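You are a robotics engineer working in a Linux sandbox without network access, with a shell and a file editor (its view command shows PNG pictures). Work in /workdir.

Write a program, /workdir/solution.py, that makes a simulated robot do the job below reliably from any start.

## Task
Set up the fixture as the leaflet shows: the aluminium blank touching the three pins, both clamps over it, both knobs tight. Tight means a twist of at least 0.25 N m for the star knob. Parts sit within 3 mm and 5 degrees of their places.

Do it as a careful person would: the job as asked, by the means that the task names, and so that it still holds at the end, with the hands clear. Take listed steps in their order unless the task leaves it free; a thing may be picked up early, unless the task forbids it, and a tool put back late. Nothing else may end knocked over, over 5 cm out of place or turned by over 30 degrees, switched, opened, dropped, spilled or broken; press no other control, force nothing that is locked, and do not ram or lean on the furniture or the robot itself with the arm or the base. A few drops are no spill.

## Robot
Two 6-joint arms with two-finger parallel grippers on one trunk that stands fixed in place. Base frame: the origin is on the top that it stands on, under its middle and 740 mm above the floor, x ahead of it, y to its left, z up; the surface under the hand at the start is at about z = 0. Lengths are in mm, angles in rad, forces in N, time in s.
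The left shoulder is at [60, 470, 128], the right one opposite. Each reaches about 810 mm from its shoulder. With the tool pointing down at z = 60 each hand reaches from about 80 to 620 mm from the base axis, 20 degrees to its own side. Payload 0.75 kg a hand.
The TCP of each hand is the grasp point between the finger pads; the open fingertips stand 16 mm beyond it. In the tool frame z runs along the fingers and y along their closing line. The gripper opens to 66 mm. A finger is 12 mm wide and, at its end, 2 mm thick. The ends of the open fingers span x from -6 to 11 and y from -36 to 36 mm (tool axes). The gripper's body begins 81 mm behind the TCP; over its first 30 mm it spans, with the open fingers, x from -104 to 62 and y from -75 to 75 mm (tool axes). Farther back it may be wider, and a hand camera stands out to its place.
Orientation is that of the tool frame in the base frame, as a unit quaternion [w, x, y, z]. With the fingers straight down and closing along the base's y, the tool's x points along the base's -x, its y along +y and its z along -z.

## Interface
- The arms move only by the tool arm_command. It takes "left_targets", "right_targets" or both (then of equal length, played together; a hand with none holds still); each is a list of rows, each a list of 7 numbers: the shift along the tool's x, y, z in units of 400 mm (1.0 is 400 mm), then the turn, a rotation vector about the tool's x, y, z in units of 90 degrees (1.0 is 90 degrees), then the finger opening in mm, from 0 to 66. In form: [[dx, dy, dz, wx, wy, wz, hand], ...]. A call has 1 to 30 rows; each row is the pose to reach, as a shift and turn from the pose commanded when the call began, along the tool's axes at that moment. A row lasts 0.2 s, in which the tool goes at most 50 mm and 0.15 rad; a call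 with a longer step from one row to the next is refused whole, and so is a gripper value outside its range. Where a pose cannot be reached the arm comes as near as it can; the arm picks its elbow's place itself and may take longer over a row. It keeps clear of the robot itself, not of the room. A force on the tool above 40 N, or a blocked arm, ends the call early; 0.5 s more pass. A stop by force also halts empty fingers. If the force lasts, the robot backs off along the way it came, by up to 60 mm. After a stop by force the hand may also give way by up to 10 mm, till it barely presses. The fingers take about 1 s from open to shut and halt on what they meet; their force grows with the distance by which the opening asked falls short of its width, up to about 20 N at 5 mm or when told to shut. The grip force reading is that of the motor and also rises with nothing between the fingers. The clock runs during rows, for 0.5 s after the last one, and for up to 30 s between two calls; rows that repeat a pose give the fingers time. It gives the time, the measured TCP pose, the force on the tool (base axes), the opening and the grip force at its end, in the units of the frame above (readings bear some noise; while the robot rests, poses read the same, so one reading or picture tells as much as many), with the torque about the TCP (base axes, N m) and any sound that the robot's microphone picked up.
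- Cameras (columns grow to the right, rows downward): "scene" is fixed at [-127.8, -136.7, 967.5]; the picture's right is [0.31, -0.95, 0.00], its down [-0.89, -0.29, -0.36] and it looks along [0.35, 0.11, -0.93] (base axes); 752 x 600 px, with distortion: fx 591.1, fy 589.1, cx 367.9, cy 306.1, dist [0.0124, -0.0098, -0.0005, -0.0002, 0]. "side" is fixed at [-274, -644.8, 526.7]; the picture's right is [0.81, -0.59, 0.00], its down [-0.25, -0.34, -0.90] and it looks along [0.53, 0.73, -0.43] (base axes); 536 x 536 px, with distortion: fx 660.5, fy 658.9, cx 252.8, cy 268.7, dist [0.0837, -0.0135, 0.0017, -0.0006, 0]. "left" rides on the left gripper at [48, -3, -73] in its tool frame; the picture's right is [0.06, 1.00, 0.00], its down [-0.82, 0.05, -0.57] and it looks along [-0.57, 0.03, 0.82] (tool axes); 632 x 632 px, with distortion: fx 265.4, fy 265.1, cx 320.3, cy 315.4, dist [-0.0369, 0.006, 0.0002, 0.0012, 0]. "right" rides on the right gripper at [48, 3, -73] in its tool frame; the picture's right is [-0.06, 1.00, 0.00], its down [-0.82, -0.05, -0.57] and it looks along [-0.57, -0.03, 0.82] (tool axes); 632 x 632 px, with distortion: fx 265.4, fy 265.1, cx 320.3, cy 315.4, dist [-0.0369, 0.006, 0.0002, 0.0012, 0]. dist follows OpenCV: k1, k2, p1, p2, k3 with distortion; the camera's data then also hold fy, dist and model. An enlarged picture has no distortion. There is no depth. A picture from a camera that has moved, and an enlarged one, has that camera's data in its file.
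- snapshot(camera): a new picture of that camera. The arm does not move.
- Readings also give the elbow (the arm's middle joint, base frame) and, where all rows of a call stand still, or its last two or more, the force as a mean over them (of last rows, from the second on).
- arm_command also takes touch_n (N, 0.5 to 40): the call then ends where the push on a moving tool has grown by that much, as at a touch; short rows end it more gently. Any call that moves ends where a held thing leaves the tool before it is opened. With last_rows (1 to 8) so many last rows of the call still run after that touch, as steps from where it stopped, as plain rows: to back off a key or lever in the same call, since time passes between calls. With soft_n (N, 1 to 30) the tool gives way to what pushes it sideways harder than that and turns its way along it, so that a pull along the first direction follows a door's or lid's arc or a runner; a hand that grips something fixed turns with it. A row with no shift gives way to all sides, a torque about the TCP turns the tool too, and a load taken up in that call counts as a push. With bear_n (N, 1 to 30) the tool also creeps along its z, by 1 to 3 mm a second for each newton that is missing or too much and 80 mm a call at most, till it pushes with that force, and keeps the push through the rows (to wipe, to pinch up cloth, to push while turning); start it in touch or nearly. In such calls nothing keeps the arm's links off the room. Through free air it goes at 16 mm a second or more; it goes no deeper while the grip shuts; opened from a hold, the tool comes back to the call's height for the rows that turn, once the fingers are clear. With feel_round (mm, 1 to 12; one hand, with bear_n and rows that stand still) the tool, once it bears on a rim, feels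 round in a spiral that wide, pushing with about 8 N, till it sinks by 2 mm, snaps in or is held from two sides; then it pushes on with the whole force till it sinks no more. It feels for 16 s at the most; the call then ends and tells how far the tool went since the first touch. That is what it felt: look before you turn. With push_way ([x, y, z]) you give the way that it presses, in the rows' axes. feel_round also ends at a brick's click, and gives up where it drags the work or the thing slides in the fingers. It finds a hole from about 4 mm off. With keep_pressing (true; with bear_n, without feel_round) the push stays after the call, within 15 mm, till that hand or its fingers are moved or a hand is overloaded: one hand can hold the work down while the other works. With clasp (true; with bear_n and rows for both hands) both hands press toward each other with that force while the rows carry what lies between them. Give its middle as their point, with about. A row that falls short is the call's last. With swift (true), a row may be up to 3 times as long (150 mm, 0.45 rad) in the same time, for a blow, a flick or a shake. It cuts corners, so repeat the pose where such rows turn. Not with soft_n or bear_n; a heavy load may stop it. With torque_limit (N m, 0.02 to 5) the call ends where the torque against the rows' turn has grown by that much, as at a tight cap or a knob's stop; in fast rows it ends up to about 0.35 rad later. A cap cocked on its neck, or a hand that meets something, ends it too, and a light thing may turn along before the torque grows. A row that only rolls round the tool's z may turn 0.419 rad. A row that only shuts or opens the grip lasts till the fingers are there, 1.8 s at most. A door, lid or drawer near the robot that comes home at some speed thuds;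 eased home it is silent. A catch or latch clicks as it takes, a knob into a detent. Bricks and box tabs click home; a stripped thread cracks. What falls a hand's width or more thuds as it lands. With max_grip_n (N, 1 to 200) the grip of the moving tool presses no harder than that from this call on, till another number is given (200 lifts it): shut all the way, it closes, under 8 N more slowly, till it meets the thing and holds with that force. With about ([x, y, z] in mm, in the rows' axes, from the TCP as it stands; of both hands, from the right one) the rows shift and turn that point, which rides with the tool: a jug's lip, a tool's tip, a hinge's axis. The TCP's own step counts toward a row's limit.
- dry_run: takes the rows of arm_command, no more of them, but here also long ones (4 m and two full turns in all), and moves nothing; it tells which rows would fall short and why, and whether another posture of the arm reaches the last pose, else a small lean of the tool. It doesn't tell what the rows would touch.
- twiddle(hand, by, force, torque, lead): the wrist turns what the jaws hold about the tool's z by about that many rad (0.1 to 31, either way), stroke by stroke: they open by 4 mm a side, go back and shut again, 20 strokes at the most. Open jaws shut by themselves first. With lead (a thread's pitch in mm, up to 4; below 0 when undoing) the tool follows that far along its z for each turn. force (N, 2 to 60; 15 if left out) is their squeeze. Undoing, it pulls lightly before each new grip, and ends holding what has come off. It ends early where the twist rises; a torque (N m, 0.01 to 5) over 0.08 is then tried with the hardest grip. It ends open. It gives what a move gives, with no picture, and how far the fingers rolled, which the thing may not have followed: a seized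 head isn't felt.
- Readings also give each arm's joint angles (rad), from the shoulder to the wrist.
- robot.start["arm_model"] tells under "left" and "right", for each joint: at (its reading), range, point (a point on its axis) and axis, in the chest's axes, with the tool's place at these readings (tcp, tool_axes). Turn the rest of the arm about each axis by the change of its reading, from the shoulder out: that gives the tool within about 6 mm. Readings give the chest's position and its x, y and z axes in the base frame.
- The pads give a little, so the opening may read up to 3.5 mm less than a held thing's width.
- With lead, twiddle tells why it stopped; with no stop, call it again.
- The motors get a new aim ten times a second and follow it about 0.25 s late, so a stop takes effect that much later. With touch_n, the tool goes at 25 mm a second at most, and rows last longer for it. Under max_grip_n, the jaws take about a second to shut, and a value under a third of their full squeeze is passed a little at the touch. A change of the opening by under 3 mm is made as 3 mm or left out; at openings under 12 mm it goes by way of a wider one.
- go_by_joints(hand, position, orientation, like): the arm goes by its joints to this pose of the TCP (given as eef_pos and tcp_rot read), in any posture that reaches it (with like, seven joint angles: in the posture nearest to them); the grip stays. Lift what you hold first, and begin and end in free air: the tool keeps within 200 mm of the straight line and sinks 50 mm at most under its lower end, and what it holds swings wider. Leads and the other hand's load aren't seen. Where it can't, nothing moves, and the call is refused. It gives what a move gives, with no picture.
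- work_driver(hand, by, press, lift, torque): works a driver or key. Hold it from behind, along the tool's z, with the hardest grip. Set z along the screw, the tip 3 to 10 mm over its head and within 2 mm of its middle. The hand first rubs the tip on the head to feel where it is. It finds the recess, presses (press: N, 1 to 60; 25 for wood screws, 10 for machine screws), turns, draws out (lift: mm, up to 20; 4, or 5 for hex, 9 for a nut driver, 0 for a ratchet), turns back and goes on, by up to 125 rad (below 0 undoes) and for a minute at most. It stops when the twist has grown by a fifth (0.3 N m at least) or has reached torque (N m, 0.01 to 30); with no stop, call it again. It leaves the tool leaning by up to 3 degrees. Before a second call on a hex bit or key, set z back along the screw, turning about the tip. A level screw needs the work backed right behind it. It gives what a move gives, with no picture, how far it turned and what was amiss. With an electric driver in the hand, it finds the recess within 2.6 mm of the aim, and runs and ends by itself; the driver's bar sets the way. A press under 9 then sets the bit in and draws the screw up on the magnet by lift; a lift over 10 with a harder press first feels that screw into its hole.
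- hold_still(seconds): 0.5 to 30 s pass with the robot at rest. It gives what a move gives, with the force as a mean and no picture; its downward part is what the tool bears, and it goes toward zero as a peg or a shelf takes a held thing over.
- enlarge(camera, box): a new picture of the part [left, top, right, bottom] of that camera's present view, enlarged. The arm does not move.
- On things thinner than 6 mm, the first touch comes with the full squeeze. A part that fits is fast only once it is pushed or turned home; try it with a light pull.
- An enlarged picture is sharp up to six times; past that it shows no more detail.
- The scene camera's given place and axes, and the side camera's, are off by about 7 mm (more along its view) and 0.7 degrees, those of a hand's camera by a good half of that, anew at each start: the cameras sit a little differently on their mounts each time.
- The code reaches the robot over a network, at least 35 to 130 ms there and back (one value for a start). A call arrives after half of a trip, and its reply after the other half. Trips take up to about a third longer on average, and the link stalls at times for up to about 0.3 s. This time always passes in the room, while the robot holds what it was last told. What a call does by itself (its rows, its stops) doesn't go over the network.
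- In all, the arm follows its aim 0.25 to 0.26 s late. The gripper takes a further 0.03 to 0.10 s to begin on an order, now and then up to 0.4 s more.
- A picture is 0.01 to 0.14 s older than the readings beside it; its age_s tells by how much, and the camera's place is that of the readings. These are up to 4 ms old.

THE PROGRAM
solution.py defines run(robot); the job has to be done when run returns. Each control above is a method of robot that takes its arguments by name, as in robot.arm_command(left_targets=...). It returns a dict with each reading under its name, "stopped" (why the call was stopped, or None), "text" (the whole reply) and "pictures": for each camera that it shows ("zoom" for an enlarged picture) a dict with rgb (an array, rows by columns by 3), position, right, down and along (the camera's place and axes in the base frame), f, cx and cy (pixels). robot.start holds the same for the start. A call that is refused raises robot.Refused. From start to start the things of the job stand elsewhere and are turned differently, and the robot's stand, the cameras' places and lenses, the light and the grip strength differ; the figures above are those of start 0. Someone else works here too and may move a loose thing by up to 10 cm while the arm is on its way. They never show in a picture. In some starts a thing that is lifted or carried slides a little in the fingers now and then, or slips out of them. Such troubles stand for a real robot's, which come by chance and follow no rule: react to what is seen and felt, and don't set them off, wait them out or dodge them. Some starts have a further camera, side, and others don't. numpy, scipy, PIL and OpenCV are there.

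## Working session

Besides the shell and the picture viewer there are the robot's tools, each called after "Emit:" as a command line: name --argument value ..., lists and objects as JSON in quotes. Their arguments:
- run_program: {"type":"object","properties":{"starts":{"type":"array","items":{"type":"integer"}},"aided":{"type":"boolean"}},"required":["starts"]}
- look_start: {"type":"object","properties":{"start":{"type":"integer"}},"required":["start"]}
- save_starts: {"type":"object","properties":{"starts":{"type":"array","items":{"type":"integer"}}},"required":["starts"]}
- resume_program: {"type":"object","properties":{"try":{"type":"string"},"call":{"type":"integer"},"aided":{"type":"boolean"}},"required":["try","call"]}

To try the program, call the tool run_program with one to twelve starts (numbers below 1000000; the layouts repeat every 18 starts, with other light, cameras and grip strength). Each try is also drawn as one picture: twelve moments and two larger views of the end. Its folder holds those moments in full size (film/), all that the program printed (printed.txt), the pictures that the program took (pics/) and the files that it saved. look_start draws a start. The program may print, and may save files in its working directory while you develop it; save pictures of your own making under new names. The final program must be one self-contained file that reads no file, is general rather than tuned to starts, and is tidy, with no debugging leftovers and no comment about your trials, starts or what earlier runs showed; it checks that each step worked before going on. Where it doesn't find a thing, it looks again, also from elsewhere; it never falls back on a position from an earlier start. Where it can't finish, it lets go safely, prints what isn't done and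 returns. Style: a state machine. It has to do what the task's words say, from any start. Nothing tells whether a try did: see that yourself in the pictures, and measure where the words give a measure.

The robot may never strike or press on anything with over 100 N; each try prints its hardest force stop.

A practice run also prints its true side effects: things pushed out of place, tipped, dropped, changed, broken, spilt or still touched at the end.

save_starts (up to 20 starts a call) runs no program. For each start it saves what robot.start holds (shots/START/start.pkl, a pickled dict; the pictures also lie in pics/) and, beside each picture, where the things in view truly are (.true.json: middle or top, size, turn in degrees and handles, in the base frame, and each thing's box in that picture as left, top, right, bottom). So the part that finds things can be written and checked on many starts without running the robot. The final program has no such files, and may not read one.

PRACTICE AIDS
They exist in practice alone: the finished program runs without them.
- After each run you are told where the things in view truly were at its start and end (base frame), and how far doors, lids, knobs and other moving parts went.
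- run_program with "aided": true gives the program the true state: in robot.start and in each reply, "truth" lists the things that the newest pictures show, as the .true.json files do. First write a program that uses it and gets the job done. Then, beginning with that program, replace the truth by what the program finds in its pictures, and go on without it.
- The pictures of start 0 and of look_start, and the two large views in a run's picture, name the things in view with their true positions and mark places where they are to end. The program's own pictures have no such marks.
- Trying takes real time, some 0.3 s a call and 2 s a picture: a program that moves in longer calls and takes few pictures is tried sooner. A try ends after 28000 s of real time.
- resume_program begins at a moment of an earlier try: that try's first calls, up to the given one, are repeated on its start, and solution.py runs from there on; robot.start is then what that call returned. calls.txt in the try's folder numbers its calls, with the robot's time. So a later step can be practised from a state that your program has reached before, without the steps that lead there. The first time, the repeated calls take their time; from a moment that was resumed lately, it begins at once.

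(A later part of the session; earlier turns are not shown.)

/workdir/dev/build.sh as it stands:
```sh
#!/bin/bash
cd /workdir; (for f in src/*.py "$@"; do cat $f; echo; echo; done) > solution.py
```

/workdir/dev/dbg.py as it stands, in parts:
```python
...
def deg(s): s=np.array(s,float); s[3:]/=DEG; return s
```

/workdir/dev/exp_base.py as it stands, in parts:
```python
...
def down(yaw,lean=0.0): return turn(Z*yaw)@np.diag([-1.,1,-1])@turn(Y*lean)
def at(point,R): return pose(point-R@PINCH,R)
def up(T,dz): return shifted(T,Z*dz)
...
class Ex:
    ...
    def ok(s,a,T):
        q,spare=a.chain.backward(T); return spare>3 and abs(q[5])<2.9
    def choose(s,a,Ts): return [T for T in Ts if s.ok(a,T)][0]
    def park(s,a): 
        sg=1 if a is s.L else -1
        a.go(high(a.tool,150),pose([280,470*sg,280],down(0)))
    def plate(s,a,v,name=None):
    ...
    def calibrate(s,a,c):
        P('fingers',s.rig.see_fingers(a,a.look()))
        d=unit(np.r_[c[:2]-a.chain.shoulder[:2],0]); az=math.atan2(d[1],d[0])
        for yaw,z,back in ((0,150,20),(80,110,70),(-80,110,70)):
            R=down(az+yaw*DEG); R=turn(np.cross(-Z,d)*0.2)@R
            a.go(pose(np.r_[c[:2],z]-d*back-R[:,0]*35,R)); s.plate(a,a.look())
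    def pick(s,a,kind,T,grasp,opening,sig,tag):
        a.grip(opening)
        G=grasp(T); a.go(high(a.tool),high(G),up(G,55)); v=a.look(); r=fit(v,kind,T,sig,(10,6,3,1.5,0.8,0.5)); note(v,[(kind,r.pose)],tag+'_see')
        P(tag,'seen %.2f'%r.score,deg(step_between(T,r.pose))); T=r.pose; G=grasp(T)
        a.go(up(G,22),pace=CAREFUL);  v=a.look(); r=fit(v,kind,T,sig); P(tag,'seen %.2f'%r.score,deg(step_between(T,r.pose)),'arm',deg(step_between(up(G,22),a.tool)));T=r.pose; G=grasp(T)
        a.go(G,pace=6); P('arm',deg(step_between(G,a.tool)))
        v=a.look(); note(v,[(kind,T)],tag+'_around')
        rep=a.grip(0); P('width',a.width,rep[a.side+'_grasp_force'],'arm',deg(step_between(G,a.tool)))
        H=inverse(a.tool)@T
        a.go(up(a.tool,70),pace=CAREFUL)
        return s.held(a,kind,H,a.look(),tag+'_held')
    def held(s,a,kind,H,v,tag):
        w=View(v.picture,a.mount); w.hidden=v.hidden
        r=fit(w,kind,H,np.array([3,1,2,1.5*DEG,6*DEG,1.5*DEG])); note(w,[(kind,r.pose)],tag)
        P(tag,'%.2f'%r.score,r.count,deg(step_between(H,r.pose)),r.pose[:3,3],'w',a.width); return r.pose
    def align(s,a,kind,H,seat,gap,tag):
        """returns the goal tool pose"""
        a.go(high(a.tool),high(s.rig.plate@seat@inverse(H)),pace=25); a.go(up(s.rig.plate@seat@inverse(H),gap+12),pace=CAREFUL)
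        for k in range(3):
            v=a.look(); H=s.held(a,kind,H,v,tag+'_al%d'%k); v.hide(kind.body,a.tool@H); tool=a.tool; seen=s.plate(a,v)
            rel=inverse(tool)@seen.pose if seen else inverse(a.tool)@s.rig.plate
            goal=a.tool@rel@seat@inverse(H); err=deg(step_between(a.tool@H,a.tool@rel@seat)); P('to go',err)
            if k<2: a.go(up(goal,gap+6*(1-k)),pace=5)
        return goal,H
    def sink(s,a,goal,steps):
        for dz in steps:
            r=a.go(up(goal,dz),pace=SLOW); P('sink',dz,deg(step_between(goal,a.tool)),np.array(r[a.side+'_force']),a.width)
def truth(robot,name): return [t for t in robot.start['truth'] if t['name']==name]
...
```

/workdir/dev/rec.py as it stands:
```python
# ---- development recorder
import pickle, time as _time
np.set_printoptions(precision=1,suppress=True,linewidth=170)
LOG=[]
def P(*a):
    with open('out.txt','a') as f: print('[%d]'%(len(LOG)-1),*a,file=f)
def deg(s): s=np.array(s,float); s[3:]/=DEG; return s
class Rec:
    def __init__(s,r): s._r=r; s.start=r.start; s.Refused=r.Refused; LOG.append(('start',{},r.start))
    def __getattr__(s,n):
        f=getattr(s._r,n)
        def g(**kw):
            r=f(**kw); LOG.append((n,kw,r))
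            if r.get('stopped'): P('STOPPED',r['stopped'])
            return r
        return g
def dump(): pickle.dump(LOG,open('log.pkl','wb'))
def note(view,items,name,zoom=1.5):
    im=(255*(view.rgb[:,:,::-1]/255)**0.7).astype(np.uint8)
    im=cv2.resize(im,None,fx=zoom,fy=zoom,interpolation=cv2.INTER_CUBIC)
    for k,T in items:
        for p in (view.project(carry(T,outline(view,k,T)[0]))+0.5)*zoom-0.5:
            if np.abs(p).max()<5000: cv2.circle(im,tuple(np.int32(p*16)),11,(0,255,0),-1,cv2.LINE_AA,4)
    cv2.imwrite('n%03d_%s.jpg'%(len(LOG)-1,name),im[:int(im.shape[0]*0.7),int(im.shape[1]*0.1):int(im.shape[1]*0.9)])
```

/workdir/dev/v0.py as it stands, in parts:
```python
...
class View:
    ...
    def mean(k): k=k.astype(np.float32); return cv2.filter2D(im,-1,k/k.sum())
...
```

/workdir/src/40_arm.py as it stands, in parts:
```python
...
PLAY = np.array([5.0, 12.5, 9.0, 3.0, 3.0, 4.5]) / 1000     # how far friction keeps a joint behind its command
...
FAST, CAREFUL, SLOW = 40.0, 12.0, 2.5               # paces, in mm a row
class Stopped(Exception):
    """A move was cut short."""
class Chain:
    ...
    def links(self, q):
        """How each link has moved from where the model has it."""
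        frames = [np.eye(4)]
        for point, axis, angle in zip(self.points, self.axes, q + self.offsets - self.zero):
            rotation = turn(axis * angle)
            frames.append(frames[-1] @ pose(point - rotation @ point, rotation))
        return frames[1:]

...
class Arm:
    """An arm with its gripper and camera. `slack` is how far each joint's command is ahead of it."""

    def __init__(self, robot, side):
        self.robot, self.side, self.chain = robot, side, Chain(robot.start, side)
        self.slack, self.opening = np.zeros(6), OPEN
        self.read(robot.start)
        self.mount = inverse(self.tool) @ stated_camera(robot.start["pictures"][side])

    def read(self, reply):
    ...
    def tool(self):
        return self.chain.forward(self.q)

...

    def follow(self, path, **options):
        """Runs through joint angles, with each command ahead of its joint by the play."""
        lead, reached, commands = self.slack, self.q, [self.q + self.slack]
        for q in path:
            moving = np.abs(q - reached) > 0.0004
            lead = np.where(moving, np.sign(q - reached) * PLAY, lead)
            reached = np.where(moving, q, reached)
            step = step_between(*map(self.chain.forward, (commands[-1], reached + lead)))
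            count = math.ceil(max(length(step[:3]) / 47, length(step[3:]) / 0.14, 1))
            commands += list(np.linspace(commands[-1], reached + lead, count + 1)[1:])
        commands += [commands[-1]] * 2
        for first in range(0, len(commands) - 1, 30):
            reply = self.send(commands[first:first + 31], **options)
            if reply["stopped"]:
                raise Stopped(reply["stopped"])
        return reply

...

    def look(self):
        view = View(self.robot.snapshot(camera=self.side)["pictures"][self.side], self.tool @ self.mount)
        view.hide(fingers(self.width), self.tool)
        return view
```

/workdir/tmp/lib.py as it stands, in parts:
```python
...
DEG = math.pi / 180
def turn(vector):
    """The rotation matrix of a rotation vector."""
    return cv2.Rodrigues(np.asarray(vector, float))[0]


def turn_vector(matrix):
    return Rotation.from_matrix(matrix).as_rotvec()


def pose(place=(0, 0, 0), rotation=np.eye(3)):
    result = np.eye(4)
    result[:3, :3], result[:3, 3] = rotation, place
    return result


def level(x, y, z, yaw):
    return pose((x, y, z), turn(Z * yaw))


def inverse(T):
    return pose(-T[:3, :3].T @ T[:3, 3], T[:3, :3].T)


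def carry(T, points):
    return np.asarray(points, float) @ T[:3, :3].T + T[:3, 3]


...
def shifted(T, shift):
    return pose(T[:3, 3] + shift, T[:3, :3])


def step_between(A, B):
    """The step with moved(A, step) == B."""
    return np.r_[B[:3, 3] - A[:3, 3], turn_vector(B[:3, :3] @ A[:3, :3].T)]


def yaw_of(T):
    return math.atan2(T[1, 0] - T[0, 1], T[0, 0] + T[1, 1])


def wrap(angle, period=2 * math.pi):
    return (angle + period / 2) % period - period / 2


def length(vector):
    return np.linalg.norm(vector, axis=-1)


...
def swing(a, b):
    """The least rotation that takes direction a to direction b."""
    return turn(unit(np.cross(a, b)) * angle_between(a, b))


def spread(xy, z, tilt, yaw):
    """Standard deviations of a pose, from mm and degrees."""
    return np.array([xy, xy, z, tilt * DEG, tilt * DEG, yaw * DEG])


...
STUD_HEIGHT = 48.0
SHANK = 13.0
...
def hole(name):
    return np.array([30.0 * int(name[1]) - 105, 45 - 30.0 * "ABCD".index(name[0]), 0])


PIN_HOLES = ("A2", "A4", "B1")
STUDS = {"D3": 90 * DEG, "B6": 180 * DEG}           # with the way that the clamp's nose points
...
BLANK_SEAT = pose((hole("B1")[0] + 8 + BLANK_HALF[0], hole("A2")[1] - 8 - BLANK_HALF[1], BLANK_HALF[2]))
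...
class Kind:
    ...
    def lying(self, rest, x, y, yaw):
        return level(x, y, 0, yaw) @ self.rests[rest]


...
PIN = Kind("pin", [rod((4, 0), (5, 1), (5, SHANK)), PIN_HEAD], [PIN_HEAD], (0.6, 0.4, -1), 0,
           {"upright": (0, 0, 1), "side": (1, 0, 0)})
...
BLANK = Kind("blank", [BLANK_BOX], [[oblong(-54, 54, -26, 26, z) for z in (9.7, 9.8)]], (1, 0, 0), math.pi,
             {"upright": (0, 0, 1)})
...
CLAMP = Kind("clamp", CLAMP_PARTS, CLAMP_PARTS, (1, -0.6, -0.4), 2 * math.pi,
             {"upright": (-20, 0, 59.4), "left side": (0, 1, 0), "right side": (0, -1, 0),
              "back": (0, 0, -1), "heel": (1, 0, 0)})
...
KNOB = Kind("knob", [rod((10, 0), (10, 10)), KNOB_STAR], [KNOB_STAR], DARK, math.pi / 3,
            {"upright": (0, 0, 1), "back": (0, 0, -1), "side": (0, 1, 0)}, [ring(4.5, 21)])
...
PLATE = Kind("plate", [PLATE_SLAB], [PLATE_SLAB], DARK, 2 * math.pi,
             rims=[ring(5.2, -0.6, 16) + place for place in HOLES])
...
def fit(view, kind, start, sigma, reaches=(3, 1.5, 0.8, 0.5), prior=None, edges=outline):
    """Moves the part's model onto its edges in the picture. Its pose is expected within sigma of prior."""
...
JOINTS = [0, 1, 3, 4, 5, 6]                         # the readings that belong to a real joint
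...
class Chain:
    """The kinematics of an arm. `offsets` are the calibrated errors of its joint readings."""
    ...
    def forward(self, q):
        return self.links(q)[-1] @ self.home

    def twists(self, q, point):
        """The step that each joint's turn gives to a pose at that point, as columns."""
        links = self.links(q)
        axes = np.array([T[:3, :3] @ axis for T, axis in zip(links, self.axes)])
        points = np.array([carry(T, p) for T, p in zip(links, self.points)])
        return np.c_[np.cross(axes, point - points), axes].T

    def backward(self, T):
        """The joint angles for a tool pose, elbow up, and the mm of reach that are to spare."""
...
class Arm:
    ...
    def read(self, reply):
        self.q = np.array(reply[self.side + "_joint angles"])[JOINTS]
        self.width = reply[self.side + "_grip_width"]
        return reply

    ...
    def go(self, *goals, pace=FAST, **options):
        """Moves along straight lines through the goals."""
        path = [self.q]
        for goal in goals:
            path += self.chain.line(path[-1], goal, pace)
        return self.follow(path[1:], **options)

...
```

```bash
cd /workdir && tail -3 runs/007_start7/out.txt; cat > tmp/t9.py <<'E'
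exec(open('dev/dbg.py').read())
np.set_printoptions(precision=1)
for s in (4,7,12):
  L=pickle.load(open(f'runs/007_start{s}/log.pkl','rb')); st=L[0][2]
  groups=[]
  for i,(n,kw,r) in enumerate(L):
    if n=='go_by_joints':
        h=kw['hand']; c=Chain(st,h); cmd=pose(kw['position'],np.diag([-1.,1,-1])); groups.append((h,kw['position'],[])); q0=np.array(r[h+'_joint angles'])[JOINTS]; qc0=c.backward(cmd)[0]
    if n=='arm_command' and len(groups[-1][2])<24:
        rows=kw[h+'_targets']; row=np.array(rows[-1]); cmd=cmd@pose(row[:3]*400,turn(row[3:6]*90*DEG)); q=np.array(r[h+'_joint angles'])[JOINTS]
        qc=c.backward(cmd)[0]; w=np.r_[np.array(r.get(h+'_mean force',r[h+'_force']))/1000,r[h+'_moment']]
        tau=c.twists(q,c.forward(q)[:3,3]).T@w
        groups[-1][2].append(((qc-q)*1000,(q-q0)*1000,tau,len(rows),(qc-qc0)*1000)); q0=q; qc0=qc
    if n=='hold_still' and s==4 and len(groups)==2: print('creep',(np.array(r[h+'_joint angles'])[JOINTS]-q0)*1000,groups[-1][2][-1][0])
  for h,p,D in groups:
    lead,dq,tau=[np.array([d[k] for d in D]) for k in range(3)]
    print(s,h,p[1],end=': ')
    for j in range(6):
        m=np.abs(dq[:,j])>4; a=lead[m&(dq[:,j]>0),j]; b=lead[m&(dq[:,j]<0),j]; k=np.polyfit(tau[:,j],lead[:,j],1)
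        print('| %.1f %+.1f ~%.1f (k%.0f r%.1f)'%((a.mean()-b.mean())/2,(a.mean()+b.mean())/2,np.r_[a-a.mean(),b-b.mean()].std(),k[0],(lead[:,j]-np.polyval(k,tau[:,j])).std()),end=' ')
    print()
    if s==4 and h=='left' and p[1]==30:
        for d in D: print(d[3],d[4].round().astype(int),d[1].round().astype(int),d[0],d[2].round(2).tolist())
E
python3 tmp/t9.py
```

```text
Refused: it found no way there; nothing moved

creep [2. 0. 0. 2. 0. 2.] [  6.5 -11.6 -15.3   4.4   3.    5.3]
creep [ 0. -2. -4.  0.  0.  0.] [ -5.1 -32.1 -20.8   3.3  -1.3   6.2]
creep [ 0.  0. -2.  0.  0.  0.] [ -4.  -22.7 -13.9   0.5  -1.3   7.9]
4 left 300: | 5.5 +0.6 ~2.8 (k-22 r2.9) | 7.7 -8.6 ~1.9 (k-6 r5.7) | 8.4 -11.2 ~1.9 (k-6 r3.3) | 2.2 +1.1 ~2.3 (k-8 r3.2) | 1.9 -0.8 ~2.3 (k1 r2.9) | 5.9 +0.8 ~3.9 (k-63 r3.6) 
4 left 30: | 5.2 +0.1 ~1.6 (k-20 r2.8) | 11.9 -21.7 ~3.4 (k1 r10.3) | 5.7 -11.2 ~3.8 (k-3 r3.9) | 2.5 +1.2 ~2.3 (k-13 r2.9) | 1.6 +0.5 ~3.8 (k-0 r4.0) | 5.4 -0.3 ~2.0 (k-56 r3.5) 
5 [ 44  48 -28 -27  27  47] [ 43  49 -29 -26  23  47] [  3.5  -7.4 -22.1   1.9   3.9   5. ] [-0.26, 1.23, 3.21, -0.03, 2.34, -0.11]
5 [ 25  20  26 -22 -23 -27] [ 23  17  12 -16 -20 -14] [ 5.6 -4.6 -8.4 -4.   1.3 -7.9] [-0.4, -1.36, -1.09, -0.14, -0.23, 0.07]
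5 [-11  -9 -12   7 -12 -11] [  0   5  -2   2 -10 -16] [ -5.2 -18.6 -18.3   1.1  -0.5  -2.7] [0.09, 0.86, 0.94, 0.07, 0.47, 0.15]
10 [ -17 -107   41   88  -27   24] [-18 -92  26  87 -24  16] [ -4.3 -33.1  -3.2   1.6  -3.4   5.4] [0.06, -0.45, -3.06, 0.01, -2.6, -0.05]
10 [ 21  28 -16  26 -27 -27] [ 13   2  -1  23 -34 -17] [  4.1  -7.  -18.5   4.2   3.8  -4.6] [-0.16, 0.51, 1.51, -0.17, 1.24, 0.05]
10 [ 8 -9  9  7  8 -6] [ 7  0  3  9 11 -5] [  5.2 -15.5 -12.3   1.9   1.2  -5.6] [-0.18, -0.4, -0.77, -0.08, -0.48, -0.01]
7 [-113   74  -69  -32   17  -50] [-105   64  -59  -26   17  -51] [ -3.2  -5.8 -22.4  -4.2   1.5  -4.3] [0.31, 1.33, 3.14, 0.16, 2.37, 0.09]
7 [ 29  22 -28  26  19  27] [ 19  28 -35  17  18  17] [  6.5 -11.6 -15.3   4.4   3.    5.3] [-0.17, 0.69, 1.9, -0.23, 1.59, -0.1]
7 [  6   9   9  -9 -10  -7] [ 7  7  2 -5 -9  2] [ 5.9 -9.8 -8.8  0.8  2.4 -3.5] [-0.21, -0.75, -0.27, -0.1, 0.21, 0.04]
5 [-40 -37  43 -20 -13  75] [-28 -10  38 -19  -9  66] [ -6.1 -36.7  -3.9  -0.5  -2.1   5.9] [0.06, -0.66, -3.34, 0.07, -2.84, -0.11]
5 [ 20  18 -21  26  22  24] [11  0 -2 19 14 23] [  3.2 -19.1 -22.8   6.8   5.5   6.7] [-0.2, 1.71, 2.33, -0.23, 1.27, -0.07]
5 [  7 -11  -9   9 -11  -7] [  7   0 -15   9  -3   0] [  3.3 -30.3 -17.1   6.7  -2.9   0.2] [-0.3, 1.6, 1.39, -0.24, 0.5, -0.03]
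10 [ -22  -12   23 -127   59 -101] [ -14   -9   12 -121   61  -96] [ -4.5 -33.2  -6.1   1.2  -4.9  -4.6] [0.34, 0.43, -0.98, 0.18, -1.26, 0.09]
10 [ 27 -23  18 -23  15  26] [ 14 -24  19 -16   5  16] [  8.3 -32.6  -6.8  -6.2   5.3   5.1] [-0.03, -0.59, -3.05, -0.05, -2.65, -0.1]
10 [-6  7  9  8 12 12] [ 0  0 12  0 11 14] [  1.9 -25.1  -9.3   2.2   6.3   2.7] [-0.12, -0.3, -1.53, -0.12, -1.32, -0.07]
7 [ -7 -51 -37 111 -24  32] [  0 -44 -26 110 -16  28] [ -5.1 -32.1 -20.8   3.3  -1.3   6.2] [0.2, 1.7, 0.82, -0.02, -0.11, -0.08]
7 [ 19  16 -15  24  18 -30] [  7  -2 -23  25  19 -18] [  6.8 -14.  -13.    2.   -2.4  -5.4] [-0.2, 1.13, 2.05, -0.19, 1.38, 0.13]
7 [  7 -10  10 -10  -6  -8] [  8   0   6  -9 -10  -3] [  6.2 -24.5  -9.1   0.6   1.1 -10.5] [-0.27, -0.8, -2.46, 0.01, -1.92, 0.05]
5 [  32   76   77 -107    1  -28] [  35   60   73 -106   -2  -28] [  3.2  -8.7  -4.8  -0.6   3.7 -10.6] [-0.09, -1.23, -0.98, 0.03, -0.17, 0.08]
5 [-28 -26  25  29 -27  18] [-17   0  16  24 -16   2] [ -7.4 -35.    4.6   4.1  -7.6   5.1] [0.3, -0.6, -2.57, 0.03, -2.06, -0.07]
5 [ 8  7 12 -7  6 -8] [-2 -2 24  0 -7  0] [  3.  -25.8  -7.8  -2.4   5.4  -2.8] [-0.08, -0.83, -2.6, 0.02, -1.99, -0.03]
10 [ 19  10 -17 -19 -74  64] [ 14   2 -10 -19 -63  55] [  7.7 -17.6 -14.9  -2.2  -5.4   6.6] [-0.24, 1.1, 2.48, -0.12, 1.75, -0.1]
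10 [ 28  24 -20  23 -18  27] [ 30  19 -23  16 -17  32] [  6.  -12.1 -12.3   4.8  -6.7   1.3] [-0.3, 1.18, 2.9, -0.18, 2.15, -0.1]
10 [-10 -11  -7  10   8  10] [ 0  0 -5 14  3  3] [ -4.  -22.7 -13.9   0.5  -1.3   7.9] [0.05, 1.62, 2.28, -0.03, 1.22, -0.03]
4 right -300: | 4.7 -0.9 ~2.2 (k-23 r2.4) | 7.1 -10.8 ~2.7 (k-9 r3.2) | 6.4 -8.9 ~2.6 (k-5 r3.4) | 3.6 +0.2 ~1.7 (k-10 r3.2) | 0.1 -1.2 ~2.4 (k0 r2.5) | 3.1 +0.2 ~2.6 (k-36 r3.1) 
4 right -30: | 4.3 -1.4 ~1.6 (k-22 r2.5) | 12.5 -22.1 ~3.4 (k-4 r11.5) | 4.9 -8.8 ~3.8 (k-2 r4.9) | 2.8 +0.1 ~2.0 (k-17 r3.0) | 0.1 -0.2 ~4.4 (k-1 r4.0) | 4.6 +0.2 ~2.1 (k-51 r3.1) 
7 left 300: | 3.6 +0.4 ~1.9 (k-23 r2.4) | 7.6 -9.6 ~2.0 (k-8 r5.0) | 5.8 -11.9 ~2.6 (k-5 r3.5) | 1.8 -0.3 ~2.1 (k-7 r2.5) | 1.8 -0.0 ~2.2 (k-2 r3.0) | 4.4 -1.0 ~2.6 (k-63 r3.3) 
12 left 300: | 5.0 +1.6 ~2.2 (k-25 r3.1) | 7.4 -9.5 ~2.4 (k-6 r5.6) | 8.6 -11.8 ~2.4 (k-6 r3.5) | 1.4 +1.1 ~2.2 (k2 r2.6) | 2.4 -0.3 ~2.4 (k-0 r3.3) | 4.6 +2.2 ~2.8 (k-46 r3.7) 
12 left 30: | 4.8 +0.4 ~1.6 (k-21 r3.7) | 11.3 -22.7 ~3.2 (k4 r9.2) | 6.3 -10.5 ~5.2 (k-3 r6.4) | 2.2 +0.6 ~2.2 (k-18 r2.3) | 1.2 -1.1 ~3.7 (k-0 r3.8) | 5.2 -0.9 ~2.8 (k-56 r3.1) 
12 right -300: | 5.7 -0.8 ~2.1 (k-25 r2.8) | 7.4 -10.5 ~2.7 (k-7 r4.4) | 6.9 -10.5 ~2.9 (k-6 r3.8) | 1.6 +0.1 ~2.2 (k-3 r2.7) | -0.3 -0.5 ~2.4 (k1 r2.5) | 4.7 +0.0 ~2.7 (k-63 r3.2) 
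12 right -30: | 4.4 -1.3 ~1.7 (k-17 r3.4) | 10.3 -21.4 ~2.7 (k1 r10.3) | 7.0 -11.0 ~6.2 (k-2 r7.7) | 3.2 +0.0 ~2.2 (k-19 r3.5) | 1.6 +0.4 ~4.2 (k-1 r4.3) | 5.4 -0.4 ~2.7 (k-69 r3.7) 
```

```bash
cd /workdir && cat > tmp/t10.py <<'E'
exec(open('dev/dbg.py').read())
np.set_printoptions(precision=1)
out={}
for s in (4,7,12):
  L=pickle.load(open(f'runs/007_start{s}/log.pkl','rb')); st=L[0][2]
  groups=[]
  for i,(n,kw,r) in enumerate(L):
    if n=='go_by_joints':
        h=kw['hand']; c=Chain(st,h); cmd=pose(kw['position'],np.diag([-1.,1,-1])); groups.append([]); q0=np.array(r[h+'_joint angles'])[JOINTS]; qc0=c.backward(cmd)[0]
    if n=='arm_command' and len(groups[-1])<24:
        rows=kw[h+'_targets']; row=np.array(rows[-1]); cmd=cmd@pose(row[:3]*400,turn(row[3:6]*90*DEG)); q=np.array(r[h+'_joint angles'])[JOINTS]
        qc=c.backward(cmd)[0]
        groups[-1].append(np.r_[(qc-q)*1000,(qc-qc0)*1000,deg(step_between(cmd,c.forward(q)))[:3]]); q0=q; qc0=qc
  out[s]=[np.array(g) for g in groups]
for k in range(24): print(out[4][0][k,6:12].round().astype(int),*[out[s][0][k,:6].round().astype(int) for s in out])
E
python3 tmp/t10.py
```

```text
[ 25  45  48 -40 -43 -39] [12  0 -4 -7 -4 -1] [ 4 -4 -3 -5 -3 -3] [ 7 -3 -2 -2 -3 -4]
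[ 28  16 -26  18  28 -23] [  9  -2 -20   2   1  -3] [  4  -4 -16   1  -2  -4] [  7  -6 -18   2  -1  -3]
[ -7 -10 -10 -10  -8 -12] [  2 -12 -18  -6   0  -1] [ -2 -14 -19  -2   2  -7] [  0 -16 -21   1   0  -8]
[ -4 -16 -40  75  62 106] [ -2 -16 -19   2   0   9] [ -5 -19 -17   1   1   5] [ -1 -13 -24   6   8   7]
[-20 -24  20  24 -20  21] [ -8 -19  -4   4  -3   4] [  1 -19   0  -3  -3   3] [ -3 -21  -3   2  -5   7]
[ -7  11 -11  -7  11   6] [ -2  -6 -14  -3  -1   5] [ -4  -8 -15  -3   8   7] [ -3 -10 -14  -1   1   6]
[ 30 -53  46 -95   1 -87] [  8 -19  -2  -5  -3  -7] [  3 -15  -5  -5   2  -8] [  9 -18  -1  -5   0   4]
[ 18  29  20 -17  24  29] [ 9  0 -5  0  3 11] [ 4  0 -6 -2  6 -2] [ 6 -5  0 -2 -1  5]
[ -9 -10 -12  12  -9 -11] [ -1  -9 -19   3   1  -3] [ -5  -9 -20   2  -1  -5] [ -3 -14 -12   2  -4  -6]
[-90 -32 -78  88 -74  52] [ -5 -12 -24   2  -1   5] [ -4 -15 -20   2   0   4] [ -4 -16 -21   0  -6   8]
[ 28  30  29  17  30 -28] [  0   0  -2   7   1 -12] [ 5  0 -7  1  1  2] [ 3  1 -6  5  2 -6]
[-11  12  -8  -9  -9 -12] [ -2  -2 -12  -4  -3  -2] [ -6   0 -14  -1  -2  -9] [ -3   0 -14   3  -4  -2]
[ 44 -41  46 -12 -31  45] [  7 -19   1   0  -6   5] [  3 -19  -5   0  -2   2] [  3 -20   0   2  -4  10]
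[-20 -21 -29  23  19 -19] [ -6 -15 -20   3   1  -6] [ -8 -17 -18   7   0 -10] [ -6 -14 -21   3   3  -3]
[ -8  10  -9 -11  -9  -8] [ -7  -6 -16  -1  -5  -5] [ -2  -8 -16  -2  -5  -4] [  2  -5 -20  -1   0   4]
[-47  21 -25 -17  75   7] [ -5   1 -21  -2   4   2] [ -2  -1 -18  -2   2   4] [ -6  -2 -20   2   0   4]
[ 27 -21 -27  15  20 -16] [  3 -13 -17   7  -1  -9] [  6 -15 -18   1  -1  -5] [  5 -16 -19   3   3  -4]
[-12   7  11  -6   8   9] [-5 -7 -6  0 -3 -1] [-5 -7 -8 -2  3  6] [-7 -8 -8 -2  1  5]
[  1  17   8  -2 -37  13] [-2 -2 -3 -1 -4  8] [-3 -4 -3  0 -5  4] [-4 -5  0  3 -5  6]
[ 28  27  25 -29 -29 -26] [  3  -2  -1   1  -6 -11] [ 4  0 -6  1  2 -6] [10  0 -9 -1  2 -2]
[10 10  7 -8 11 -9] [ 6  1 -4  1  0 -7] [ 3 -5 -4  0  2 -7] [ 9 -2 -3  1  2 -2]
[ 33  22  64 -49   5  46] [ 5 -3 -3  1  1  6] [ 3 -1 -8 -1  4  6] [ 7 -2 -2 -4  2  9]
[ 18  25  18  24  24 -29] [ 5 -2 -4  1  4 -7] [ 4 -4 -3  1  3 -7] [ 6  0 -5 -1  3 -4]
[ -7  -8   6 -10   7   8] [ -2 -10  -4  -1   4   6] [ -3 -12  -7  -5   4   4] [-1 -9 -4 -1  4  5]
```

```bash
cd /workdir && cat > dev/e2.py <<'E'
def main(e,robot):
    a=e.L; T=pose([300,60,190],down(0)); a.go(up(T,20),T)
    def call(tag,rows,**kw):
        r=e.r.arm_command(left_targets=[[0,0,z/400,0,0,0,66] for z in rows],**kw); q=np.array(r['left_joint angles'])[JOINTS]
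        P(tag,'t%.1f'%r['time_s'],np.array(r['left_eef_pos'])-T[:3,3],((q-a.q)*1000).round().astype(int),np.array(r['left_force'])); a.read(r)
    for k in range(10): call('still1',[0])
    for k in range(4): call('still10',[0]*10)
    for k in range(14): call('1mm',[1])
    for k in range(8): call('3x1',[1,2,3])
    for k in range(8): call('3x1touch',[1,2,3],touch_n=8)
    for k in range(5): call('10',[10])
E
dev/build.sh dev/rec.py dev/exp_base.py dev/e2.py
```

```text
(no output)
```

Emit:
run_program --starts '[4]' --aided true

```text
start 4: the program ran to its end; ended at 57 s after 50 calls; force stops 0; side effects: none; picture: runs/008_start4/film.png
truly, at the start (base frame, mm): fixture plate middle [317.0, -2.0, 32.0], turned -19.0 degrees; locating pin middle [148.0, 183.0, 19.0], turned 11.0 degrees; locating pin middle [150.0, -9.0, 19.0], turned -97.0 degrees; locating pin middle [134.0, 108.0, 19.0], turned -15.0 degrees; aluminium blank middle [368.0, 261.0, 10.0], turned -130.0 degrees; strap clamp middle [123.0, -86.0, 7.0], turned -162.0 degrees; strap clamp middle [185.0, -353.0, 7.0], turned 164.0 degrees; star knob middle [302.0, -292.0, 11.0], turned 158.0 degrees; star knob middle [394.0, -162.0, 11.0], turned -80.0 degrees; clamp rest middle [275.0, -195.0, 14.0], turned -90.0 degrees; fixture leaflet middle [571.0, -7.0, 133.0], turned -87.0 degrees; pin rack middle [248.0, 210.0, 9.0], turned -90.0 degrees; brass thumb nut middle [328.0, 430.0, 8.0], turned -90.0 degrees
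truly, at the end (base frame, mm): fixture plate middle [317.0, -2.0, 32.0], turned -19.0 degrees; locating pin middle [148.0, 183.0, 19.0], turned 11.0 degrees; locating pin middle [150.0, -9.0, 19.0], turned -97.0 degrees; locating pin middle [134.0, 108.0, 19.0], turned -15.0 degrees; aluminium blank middle [368.0, 261.0, 10.0], turned -130.0 degrees; strap clamp middle [123.0, -86.0, 7.0], turned -162.0 degrees; strap clamp middle [185.0, -353.0, 7.0], turned 164.0 degrees; star knob middle [302.0, -292.0, 11.0], turned 158.0 degrees; star knob middle [394.0, -162.0, 11.0], turned -80.0 degrees; pin rack middle [248.0, 210.0, 9.0], turned -90.0 degrees; clamp rest middle [275.0, -195.0, 14.0], turned -90.0 degrees; fixture leaflet middle [571.0, -7.0, 133.0], turned -87.0 degrees; brass thumb nut middle [328.0, 430.0, 8.0], turned -90.0 degrees
```

```bash
cd /workdir && cat runs/008_start4/out.txt
```

```text
[2] still1 t2.7 [-0.6  1.6 -2.1] [0 0 2 0 0 0] [ 5.4 -8.9  1.9]
[3] still1 t3.8 [-0.7  1.6 -2. ] [0 0 0 0 0 0] [ 5.1 -9.4  2.5]
[4] still1 t4.6 [-0.8  1.7 -2. ] [0 0 0 0 0 0] [ 4.7 -8.9  2.2]
[5] still1 t5.5 [-0.8  1.7 -1.9] [ 0 -1  0  0  0  0] [ 4.7 -8.6  2.1]
[6] still1 t6.3 [-0.9  1.8 -1.9] [0 0 0 0 0 0] [ 4.2 -7.9  1.4]
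[7] still1 t7.1 [-1.   1.8 -1.8] [0 0 1 0 0 0] [ 4.6 -7.6  2.5]
[8] still1 t7.9 [-1.   1.9 -1.8] [0 0 0 0 0 0] [ 5.2 -8.   1.4]
[9] still1 t8.8 [-1.1  1.9 -1.5] [0 0 0 0 0 0] [ 3.8 -7.3  2.3]
[10] still1 t9.6 [-1.1  1.9 -1.5] [0 0 0 0 0 0] [ 3.9 -7.6  2.2]
[11] still1 t10.4 [-1.2  1.9 -1.4] [ 2 -2  0  0  0  0] [ 4.7 -6.4  0.9]
[12] still10 t13.1 [-1.3  2.  -1.2] [0 0 2 0 0 0] [ 4.4 -5.4  0.9]
[13] still10 t15.9 [-1.5  2.1 -1. ] [ 0 -2  0  0  0  0] [ 3.7 -5.   0.9]
[14] still10 t18.5 [-1.6  2.  -1. ] [0 0 0 0 0 0] [ 3.  -4.3 -0.2]
[15] still10 t21.1 [-1.7  2.1 -0.8] [ 0  0  0  0 -2  0] [ 3.6 -5.   0.9]
[16] 1mm t22.0 [-1.5  1.7 -0.8] [ 0 -2  2  0 -2  2] [ 5.2 -6.4  1.6]
[17] 1mm t22.8 [-1.3  1.4 -0.7] [ 0  0  0  0 -1  0] [ 4.1 -6.5  1.8]
[18] 1mm t23.6 [-1.2  1.  -0.7] [ 0  0  0  0 -4  0] [ 3.7 -5.8  2.8]
[19] 1mm t24.5 [-1.2  1.  -0.8] [0 0 0 0 0 0] [ 3.6 -5.3  1.8]
[20] 1mm t25.3 [-0.8  0.4 -1.9] [ 0  0  3  0 -5  0] [ 3.3 -5.   3. ]
[21] 1mm t26.2 [-1.1  1.  -4. ] [ 0  0  9  0 -5  0] [ 3.8 -6.   3. ]
[22] 1mm t27.0 [-0.8  0.6 -4.1] [ 0  0  0  0 -4  0] [ 4.  -5.1  3. ]
[23] 1mm t28.0 [-0.8  0.5 -5. ] [ 0  0  4  0 -3  0] [ 3.3 -5.6  2. ]
[24] 1mm t28.8 [-1.2  0.6 -6.4] [ 0  0  5  0 -4  0] [ 4.1 -6.1  2.8]
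[25] 1mm t29.6 [-1.2  0.6 -6.8] [ 0  0  2  0 -1  0] [ 3.3 -5.6  2.8]
[26] 1mm t30.5 [-1.1  0.8 -8.4] [ 0 -1  3  0 -6  0] [ 3.8 -6.4  2.6]
[27] 1mm t31.3 [-1.1  0.8 -8.5] [0 0 2 0 0 0] [ 2.9 -4.5  2. ]
[28] 1mm t32.1 [-1.   0.8 -9.3] [ 0  0  2  0 -3  0] [ 3.9 -4.6  3.8]
[29] 1mm t33.0 [-1.   0.6 -9.5] [ 0  0  0  0 -2  0] [ 3.4 -4.3  3.1]
[30] 3x1 t34.2 [ -0.7  -0.2 -12. ] [  0   0  10   0 -12   0] [ 2.5 -3.5  3.4]
[31] 3x1 t35.4 [ -0.9   0.3 -15.1] [ 0  0 11  0 -9  0] [ 2.7 -4.5  2.8]
[32] 3x1 t36.7 [ -1.    0.2 -18.1] [  0   0  10   0 -10   0] [ 3.1 -5.1  2.2]
[33] 3x1 t37.9 [ -0.8  -0.1 -21.1] [  0   0  11   0 -13   0] [ 2.4 -3.6  2.7]
[34] 3x1 t39.1 [ -0.6   0.  -22.8] [ 0  0  5  0 -7  0] [ 2.3 -3.3  3.6]
[35] 3x1 t40.4 [ -1.1   0.4 -26.5] [  0   0  14   0 -12   0] [ 2.3 -2.4  2.5]
[36] 3x1 t41.6 [ -1.2   0.6 -29.3] [ 0  0  8  0 -7  0] [ 3.  -4.   2.7]
[37] 3x1 t42.8 [ -0.9  -0.2 -30.4] [ 0  0  4  0 -8  0] [ 1.5 -1.9  2.7]
[38] 3x1touch t44.0 [ -1.    0.  -32.8] [ 1  0  9  0 -9  2] [-0.2 -0.6  2.5]
[39] 3x1touch t45.3 [ -1.2   0.4 -36.1] [  0   0  10   0 -11   0] [ 2.6 -1.8  3.4]
[40] 3x1touch t46.5 [ -0.9   0.4 -38.8] [  0   0   9   0 -10   0] [ 2.  -1.8  2.2]
[41] 3x1touch t47.8 [ -1.    0.1 -42. ] [ 0  1  7  0 -9  0] [ 0.5 -1.8  2.9]
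[42] 3x1touch t49.0 [ -1.    0.1 -45. ] [  0   0  10   0 -10   0] [ 1.  -0.4  2.4]
[43] 3x1touch t50.3 [ -0.6  -0.5 -47.2] [ 0  4  4  0 -9  0] [ 0.6 -1.3  2.8]
[44] 3x1touch t51.6 [ -0.6  -0.3 -50.2] [ 0  2  7  0 -7  0] [ 1.2 -1.9  3.5]
[45] 3x1touch t52.8 [ -0.8  -0.4 -52.9] [ 0  0  7  0 -9  0] [ 0.2 -0.4  2.7]
[46] 10 t53.7 [ -0.6  -0.7 -62.9] [  0   7  24   0 -31   0] [-0.4 -1.   2.5]
[47] 10 t54.5 [ -0.4  -0.4 -72.1] [ -1   5  23   0 -28   0] [ 0.4 -0.7  1.9]
[48] 10 t55.3 [ -0.6  -0.2 -81.8] [  0   7  23   0 -30   0] [ 0.9 -1.3  3.4]
[49] 10 t56.1 [ -0.7  -0.1 -92. ] [  0   7  21   0 -29   0] [ 0.5 -0.9  3.4]
[50] 10 t57.0 [  -0.8    0.2 -101.7] [  0   5  26   0 -37   0] [ 0.6 -1.4  2.9]
```

```bash
cd /workdir && python3 - <<'E'
s=open('src/40_arm.py').read()
a=s.index('PLAY = '); b=s.index('OPEN = ')
s=s[:a]+'''PLAY = np.array([4.6, 3.7, 2.7, 2.4, 1.4, 4.4]) / 1000      # how far friction keeps an unloaded joint back
SAG = 3.8e-5                                        # how far a joint gives, for each mm of its lever to the wrist
'''+s[b:]
a=s.index('    def follow('); b=s.index('    def look(')
s=s[:a]+'''    def settle(self, goal, within=0.6, tries=4):
        """Corrects what is left between the tool and the goal, chiefly sideways."""
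        for _ in range(tries):
            miss = step_between(self.tool, goal)
            if length(miss[:2]) < within and abs(miss[2]) < 2.5 * within and length(miss[3:]) < within * DEG:
                break
            self.go(goal, pace=CAREFUL)

    def follow(self, path, **options):
        """Runs through joint angles, with each command ahead of its joint by the sag and the play."""
        way, reached, commands = self.slack, self.q, [self.command(self.q, self.slack)]
        for q in path:
            moving = np.abs(q - reached) > 0.0007
            way, reached = np.where(moving, np.sign(q - reached), way), np.where(moving, q, reached)
            command = self.command(reached, way)
            step = step_between(self.chain.forward(commands[-1]), self.chain.forward(command))
            count = math.ceil(max(length(step[:3]) / 47, length(step[3:]) / 0.14, 1))
            commands += list(np.linspace(commands[-1], command, count + 1)[1:])
        commands += [commands[-1]] * 2
        self.slack = way
        for first in range(0, len(commands) - 1, 30):
            reply = self.send(commands[first:first + 31], **options)
            if reply["stopped"]:
                raise Stopped(reply["stopped"])
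        return reply

    def command(self, q, slack):
        sag = SAG * self.chain.twists(q, carry(self.chain.links(q)[3], self.chain.wrist))[2]
        return q + sag + slack * (PLAY + 0.35 * np.abs(sag))

    def send(self, commands, **options):
        poses = [self.chain.forward(q - self.chain.offsets) for q in commands]
        steps = [inverse(poses[0]) @ T for T in poses[1:]]
        rows = [np.r_[T[:3, 3] / 400, turn_vector(T[:3, :3]) / (90 * DEG), self.opening].tolist() for T in steps]
        return self.read(self.robot.arm_command(**{self.side + "_targets": rows}, **options))

    def grip(self, opening, **options):
        self.opening = float(opening)
        return self.send([self.q] * 4, **options)

'''+s[b:]
s=s.replace("`slack` is how far each joint's command is ahead of it.","`slack` is the side of its play at which each joint stands.")
open('src/40_arm.py','w').write(s)
s=open('dev/exp_base.py').read()
s=s.replace("a.go(up(G,22),pace=CAREFUL);  v","a.go(up(G,22),pace=CAREFUL); a.settle(up(G,22),1.0); v")
s=s.replace("a.go(G,pace=6); P","a.go(G,pace=6); a.settle(G,0.8,2); P")
s=s.replace("if k<2: a.go(up(goal,gap+6*(1-k)),pace=5)","if k<2: a.go(up(goal,gap+6*(1-k)),pace=5); a.settle(up(goal,gap+6*(1-k)),1.0 if k==0 else 0.5)")
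s=s.replace("abs(q[5])<2.9","abs(q[5])<2.7")
open('dev/exp_base.py','w').write(s)
E
cat > dev/e1.py <<'E'
def upright_seat(e,a,H,place,yaws):
    for y in yaws:
        Rp=down(y)@H[:3,:3]; seat=pose(place,e.rig.plate[:3,:3].T@swing(Rp[:,2],Z)@Rp)
        if e.ok(a,e.rig.plate@seat@inverse(H)): return seat
def facing(e,place):
    d=e.rig.plate[:3,3]-carry(e.rig.plate,place); y=math.atan2(-d[1],-d[0]); return [y+k*DEG for k in (0,20,-20,40,-40)]
def done(e,a,kind,seat,name,sig):
    v=a.look(); e.set.append((kind,seat)); seen=e.plate(a,v); r=fit(v,kind,seen.pose@seat,sig); P('final',name,'%.2f'%r.score,deg(step_between(seat,inverse(seen.pose)@r.pose))); note(v,[(kind,r.pose),(PLATE,seen.pose)],name+'_done')
def main(e,robot):
    c=np.array(truth(robot,'fixture plate')[0]['centre'],float); L,R=e.L,e.R
    e.park(R); e.calibrate(L,c)
    for name,t,dx in zip(PIN_HOLES,truth(robot,'locating pin'),(0,-2,2)):
        T=pose([*t['centre'][:2],0])
        H=e.pick(L,PIN,T,lambda T:at(T[:3,3]+Z*29+X*-dx,down(0)),40,spread(15,0.5,0.3,0.1),name)
        seat=upright_seat(e,L,H,hole(name)-Z*SHANK,facing(e,hole(name)))
        goal,H=e.align(L,PIN,H,seat,SHANK+3,name)
        e.sink(L,goal,(12,8,4,-1))
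        v=L.look(); e.held(L,PIN,H,v,name+'_in')
        L.grip(26); L.go(up(L.tool,45),pace=CAREFUL); done(e,L,PIN,seat,name,spread(2,3,3,0.1))
    t=truth(robot,'aluminium blank')[0]; T=level(*t['centre'][:2],10,t['yaw']*DEG)
    H=e.pick(L,BLANK,T,lambda T:e.choose(L,[at(T[:3,3]+Z*2,down(wrap(yaw_of(T),math.pi)))]),66,spread(15,0.5,0.3,5),'blank')
    seats=[shifted(BLANK_SEAT,[3,-3,0])@level(0,0,0,k*math.pi) for k in (0,1)]
    seat=min(seats,key=lambda S:abs(L.chain.backward(e.rig.plate@S@inverse(H))[0][5]))
    goal,H=e.align(L,BLANK,H,seat,28,'blank')
    e.sink(L,goal,(15,6,1.5))
    e.held(L,BLANK,H,L.look(),'blank_down')
    Rp=e.rig.plate[:3,:3]
    for s in ([0,5,1.5],[-5,5,1.5],[-8,8,1.5],[-12,12,1.5],[-8,8,-1.5]):
        r=L.go(shifted(goal,Rp@s),pace=SLOW); P('push',s,Rp.T@(L.tool[:3,3]-goal[:3,3]),Rp.T@r['left_force'])
    L.grip(60); L.go(up(L.tool,70),pace=CAREFUL); done(e,L,BLANK,shifted(seat,[-3,3,0]),'blank',spread(3,0.3,0.3,3))
    e.park(L); e.calibrate(R,c)
    for name,t in zip(STUDS,truth(robot,'strap clamp')):
        T=CLAMP.lying('upright',*t['centre'][:2],(t['yaw']+90)*DEG)
        grasp=lambda T:e.choose(R,[T@at(np.array([8,0,28]),down(y)) for y in (math.pi,0)])
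        H=e.pick(R,CLAMP,T,grasp,44,spread(15,1,2,8),'clamp'+name)
        seat=pose(hole(name),turn(Z*STUDS[name])); P('roll',R.chain.backward(e.rig.plate@seat@inverse(H)))
        goal,H=e.align(R,CLAMP,H,seat,STUD_HEIGHT-20+3,'clamp'+name)
        e.sink(R,goal,(27,22,15,5,-1))
        R.grip(40); R.go(up(R.tool,70),pace=CAREFUL); done(e,R,CLAMP,seat,'clamp'+name,spread(2,1,2,5))
    for name,t in zip(STUDS,truth(robot,'star knob')):
        T=level(*t['centre'][:2],0,t['yaw']*DEG)
        grasp=lambda T:at(T[:3,3]+Z*17,down(wrap(yaw_of(T),math.pi/3)))@pose([3,0,0])
        H=e.pick(R,KNOB,T,grasp,54,spread(15,0.5,0.5,8),'knob'+name)
        seat=upright_seat(e,R,H,hole(name)+Z*STUD_HEIGHT,facing(e,hole(name)))
        goal,H=e.align(R,KNOB,H,seat,3,'knob'+name)
        e.sink(R,goal,(0,-3,-6,-9))
        e.held(R,KNOB,H,R.look(),'knob_on')
        break
E
dev/build.sh dev/rec.py dev/exp_base.py dev/e1.py
```

```text
(no output)
```

Emit:
run_program --starts '[22]' --aided true

```text
start 22: the program ran to its end; ended at 357 s after 244 calls; force stops 0; side effects: fx knob0 is still touched; fx pin0 does not stay where it was left; picture: runs/009_start22/film.png
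truly, at the start (base frame, mm): fixture plate middle [317.0, -2.0, 32.0], turned -19.0 degrees; locating pin middle [148.0, 183.0, 19.0], turned 11.0 degrees; locating pin middle [150.0, -9.0, 19.0], turned -97.0 degrees; locating pin middle [134.0, 108.0, 19.0], turned -15.0 degrees; aluminium blank middle [368.0, 261.0, 10.0], turned -130.0 degrees; strap clamp middle [123.0, -87.0, 7.0], turned -162.0 degrees; strap clamp middle [185.0, -353.0, 7.0], turned 164.0 degrees; star knob middle [302.0, -292.0, 11.0], turned 158.0 degrees; star knob middle [394.0, -162.0, 11.0], turned -80.0 degrees; clamp rest middle [275.0, -195.0, 14.0], turned -90.0 degrees; pin rack middle [248.0, 210.0, 9.0], turned -90.0 degrees; fixture leaflet middle [571.0, -7.0, 133.0], turned -87.0 degrees; brass thumb nut middle [328.0, 430.0, 8.0], turned -90.0 degrees; flanged bush middle [248.0, 430.0, 11.0], turned -90.0 degrees; brass thumb nut middle [338.0, 495.0, 8.0], turned -90.0 degrees
truly, at the end (base frame, mm): fixture plate middle [317.0, -2.0, 32.0], turned -19.0 degrees; locating pin middle [283.0, 57.0, 30.0], turned 174.0 degrees; locating pin middle [346.0, 36.0, 22.0], turned -46.0 degrees; locating pin middle [251.0, 36.0, 22.0], turned 156.0 degrees; aluminium blank middle [312.0, 26.0, 42.0], turned 163.0 degrees; strap clamp middle [291.0, -31.0, 29.0], turned -18.0 degrees; strap clamp middle [185.0, -353.0, 7.0], turned 164.0 degrees; star knob middle [288.0, -40.0, 66.0], turned 33.0 degrees; star knob middle [394.0, -162.0, 11.0], turned -80.0 degrees; clamp rest middle [275.0, -195.0, 14.0], turned -90.0 degrees; pin rack middle [248.0, 210.0, 9.0], turned -90.0 degrees; steel roller middle [268.0, 511.0, 20.0], turned -90.0 degrees; steel roller middle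 [228.0, 511.0, 20.0], turned -90.0 degrees; steel roller middle [268.0, 547.0, 20.0], turned -90.0 degrees; fixture leaflet middle [571.0, -7.0, 133.0], turned -87.0 degrees; steel roller middle [228.0, 547.0, 20.0], turned -90.0 degrees
```

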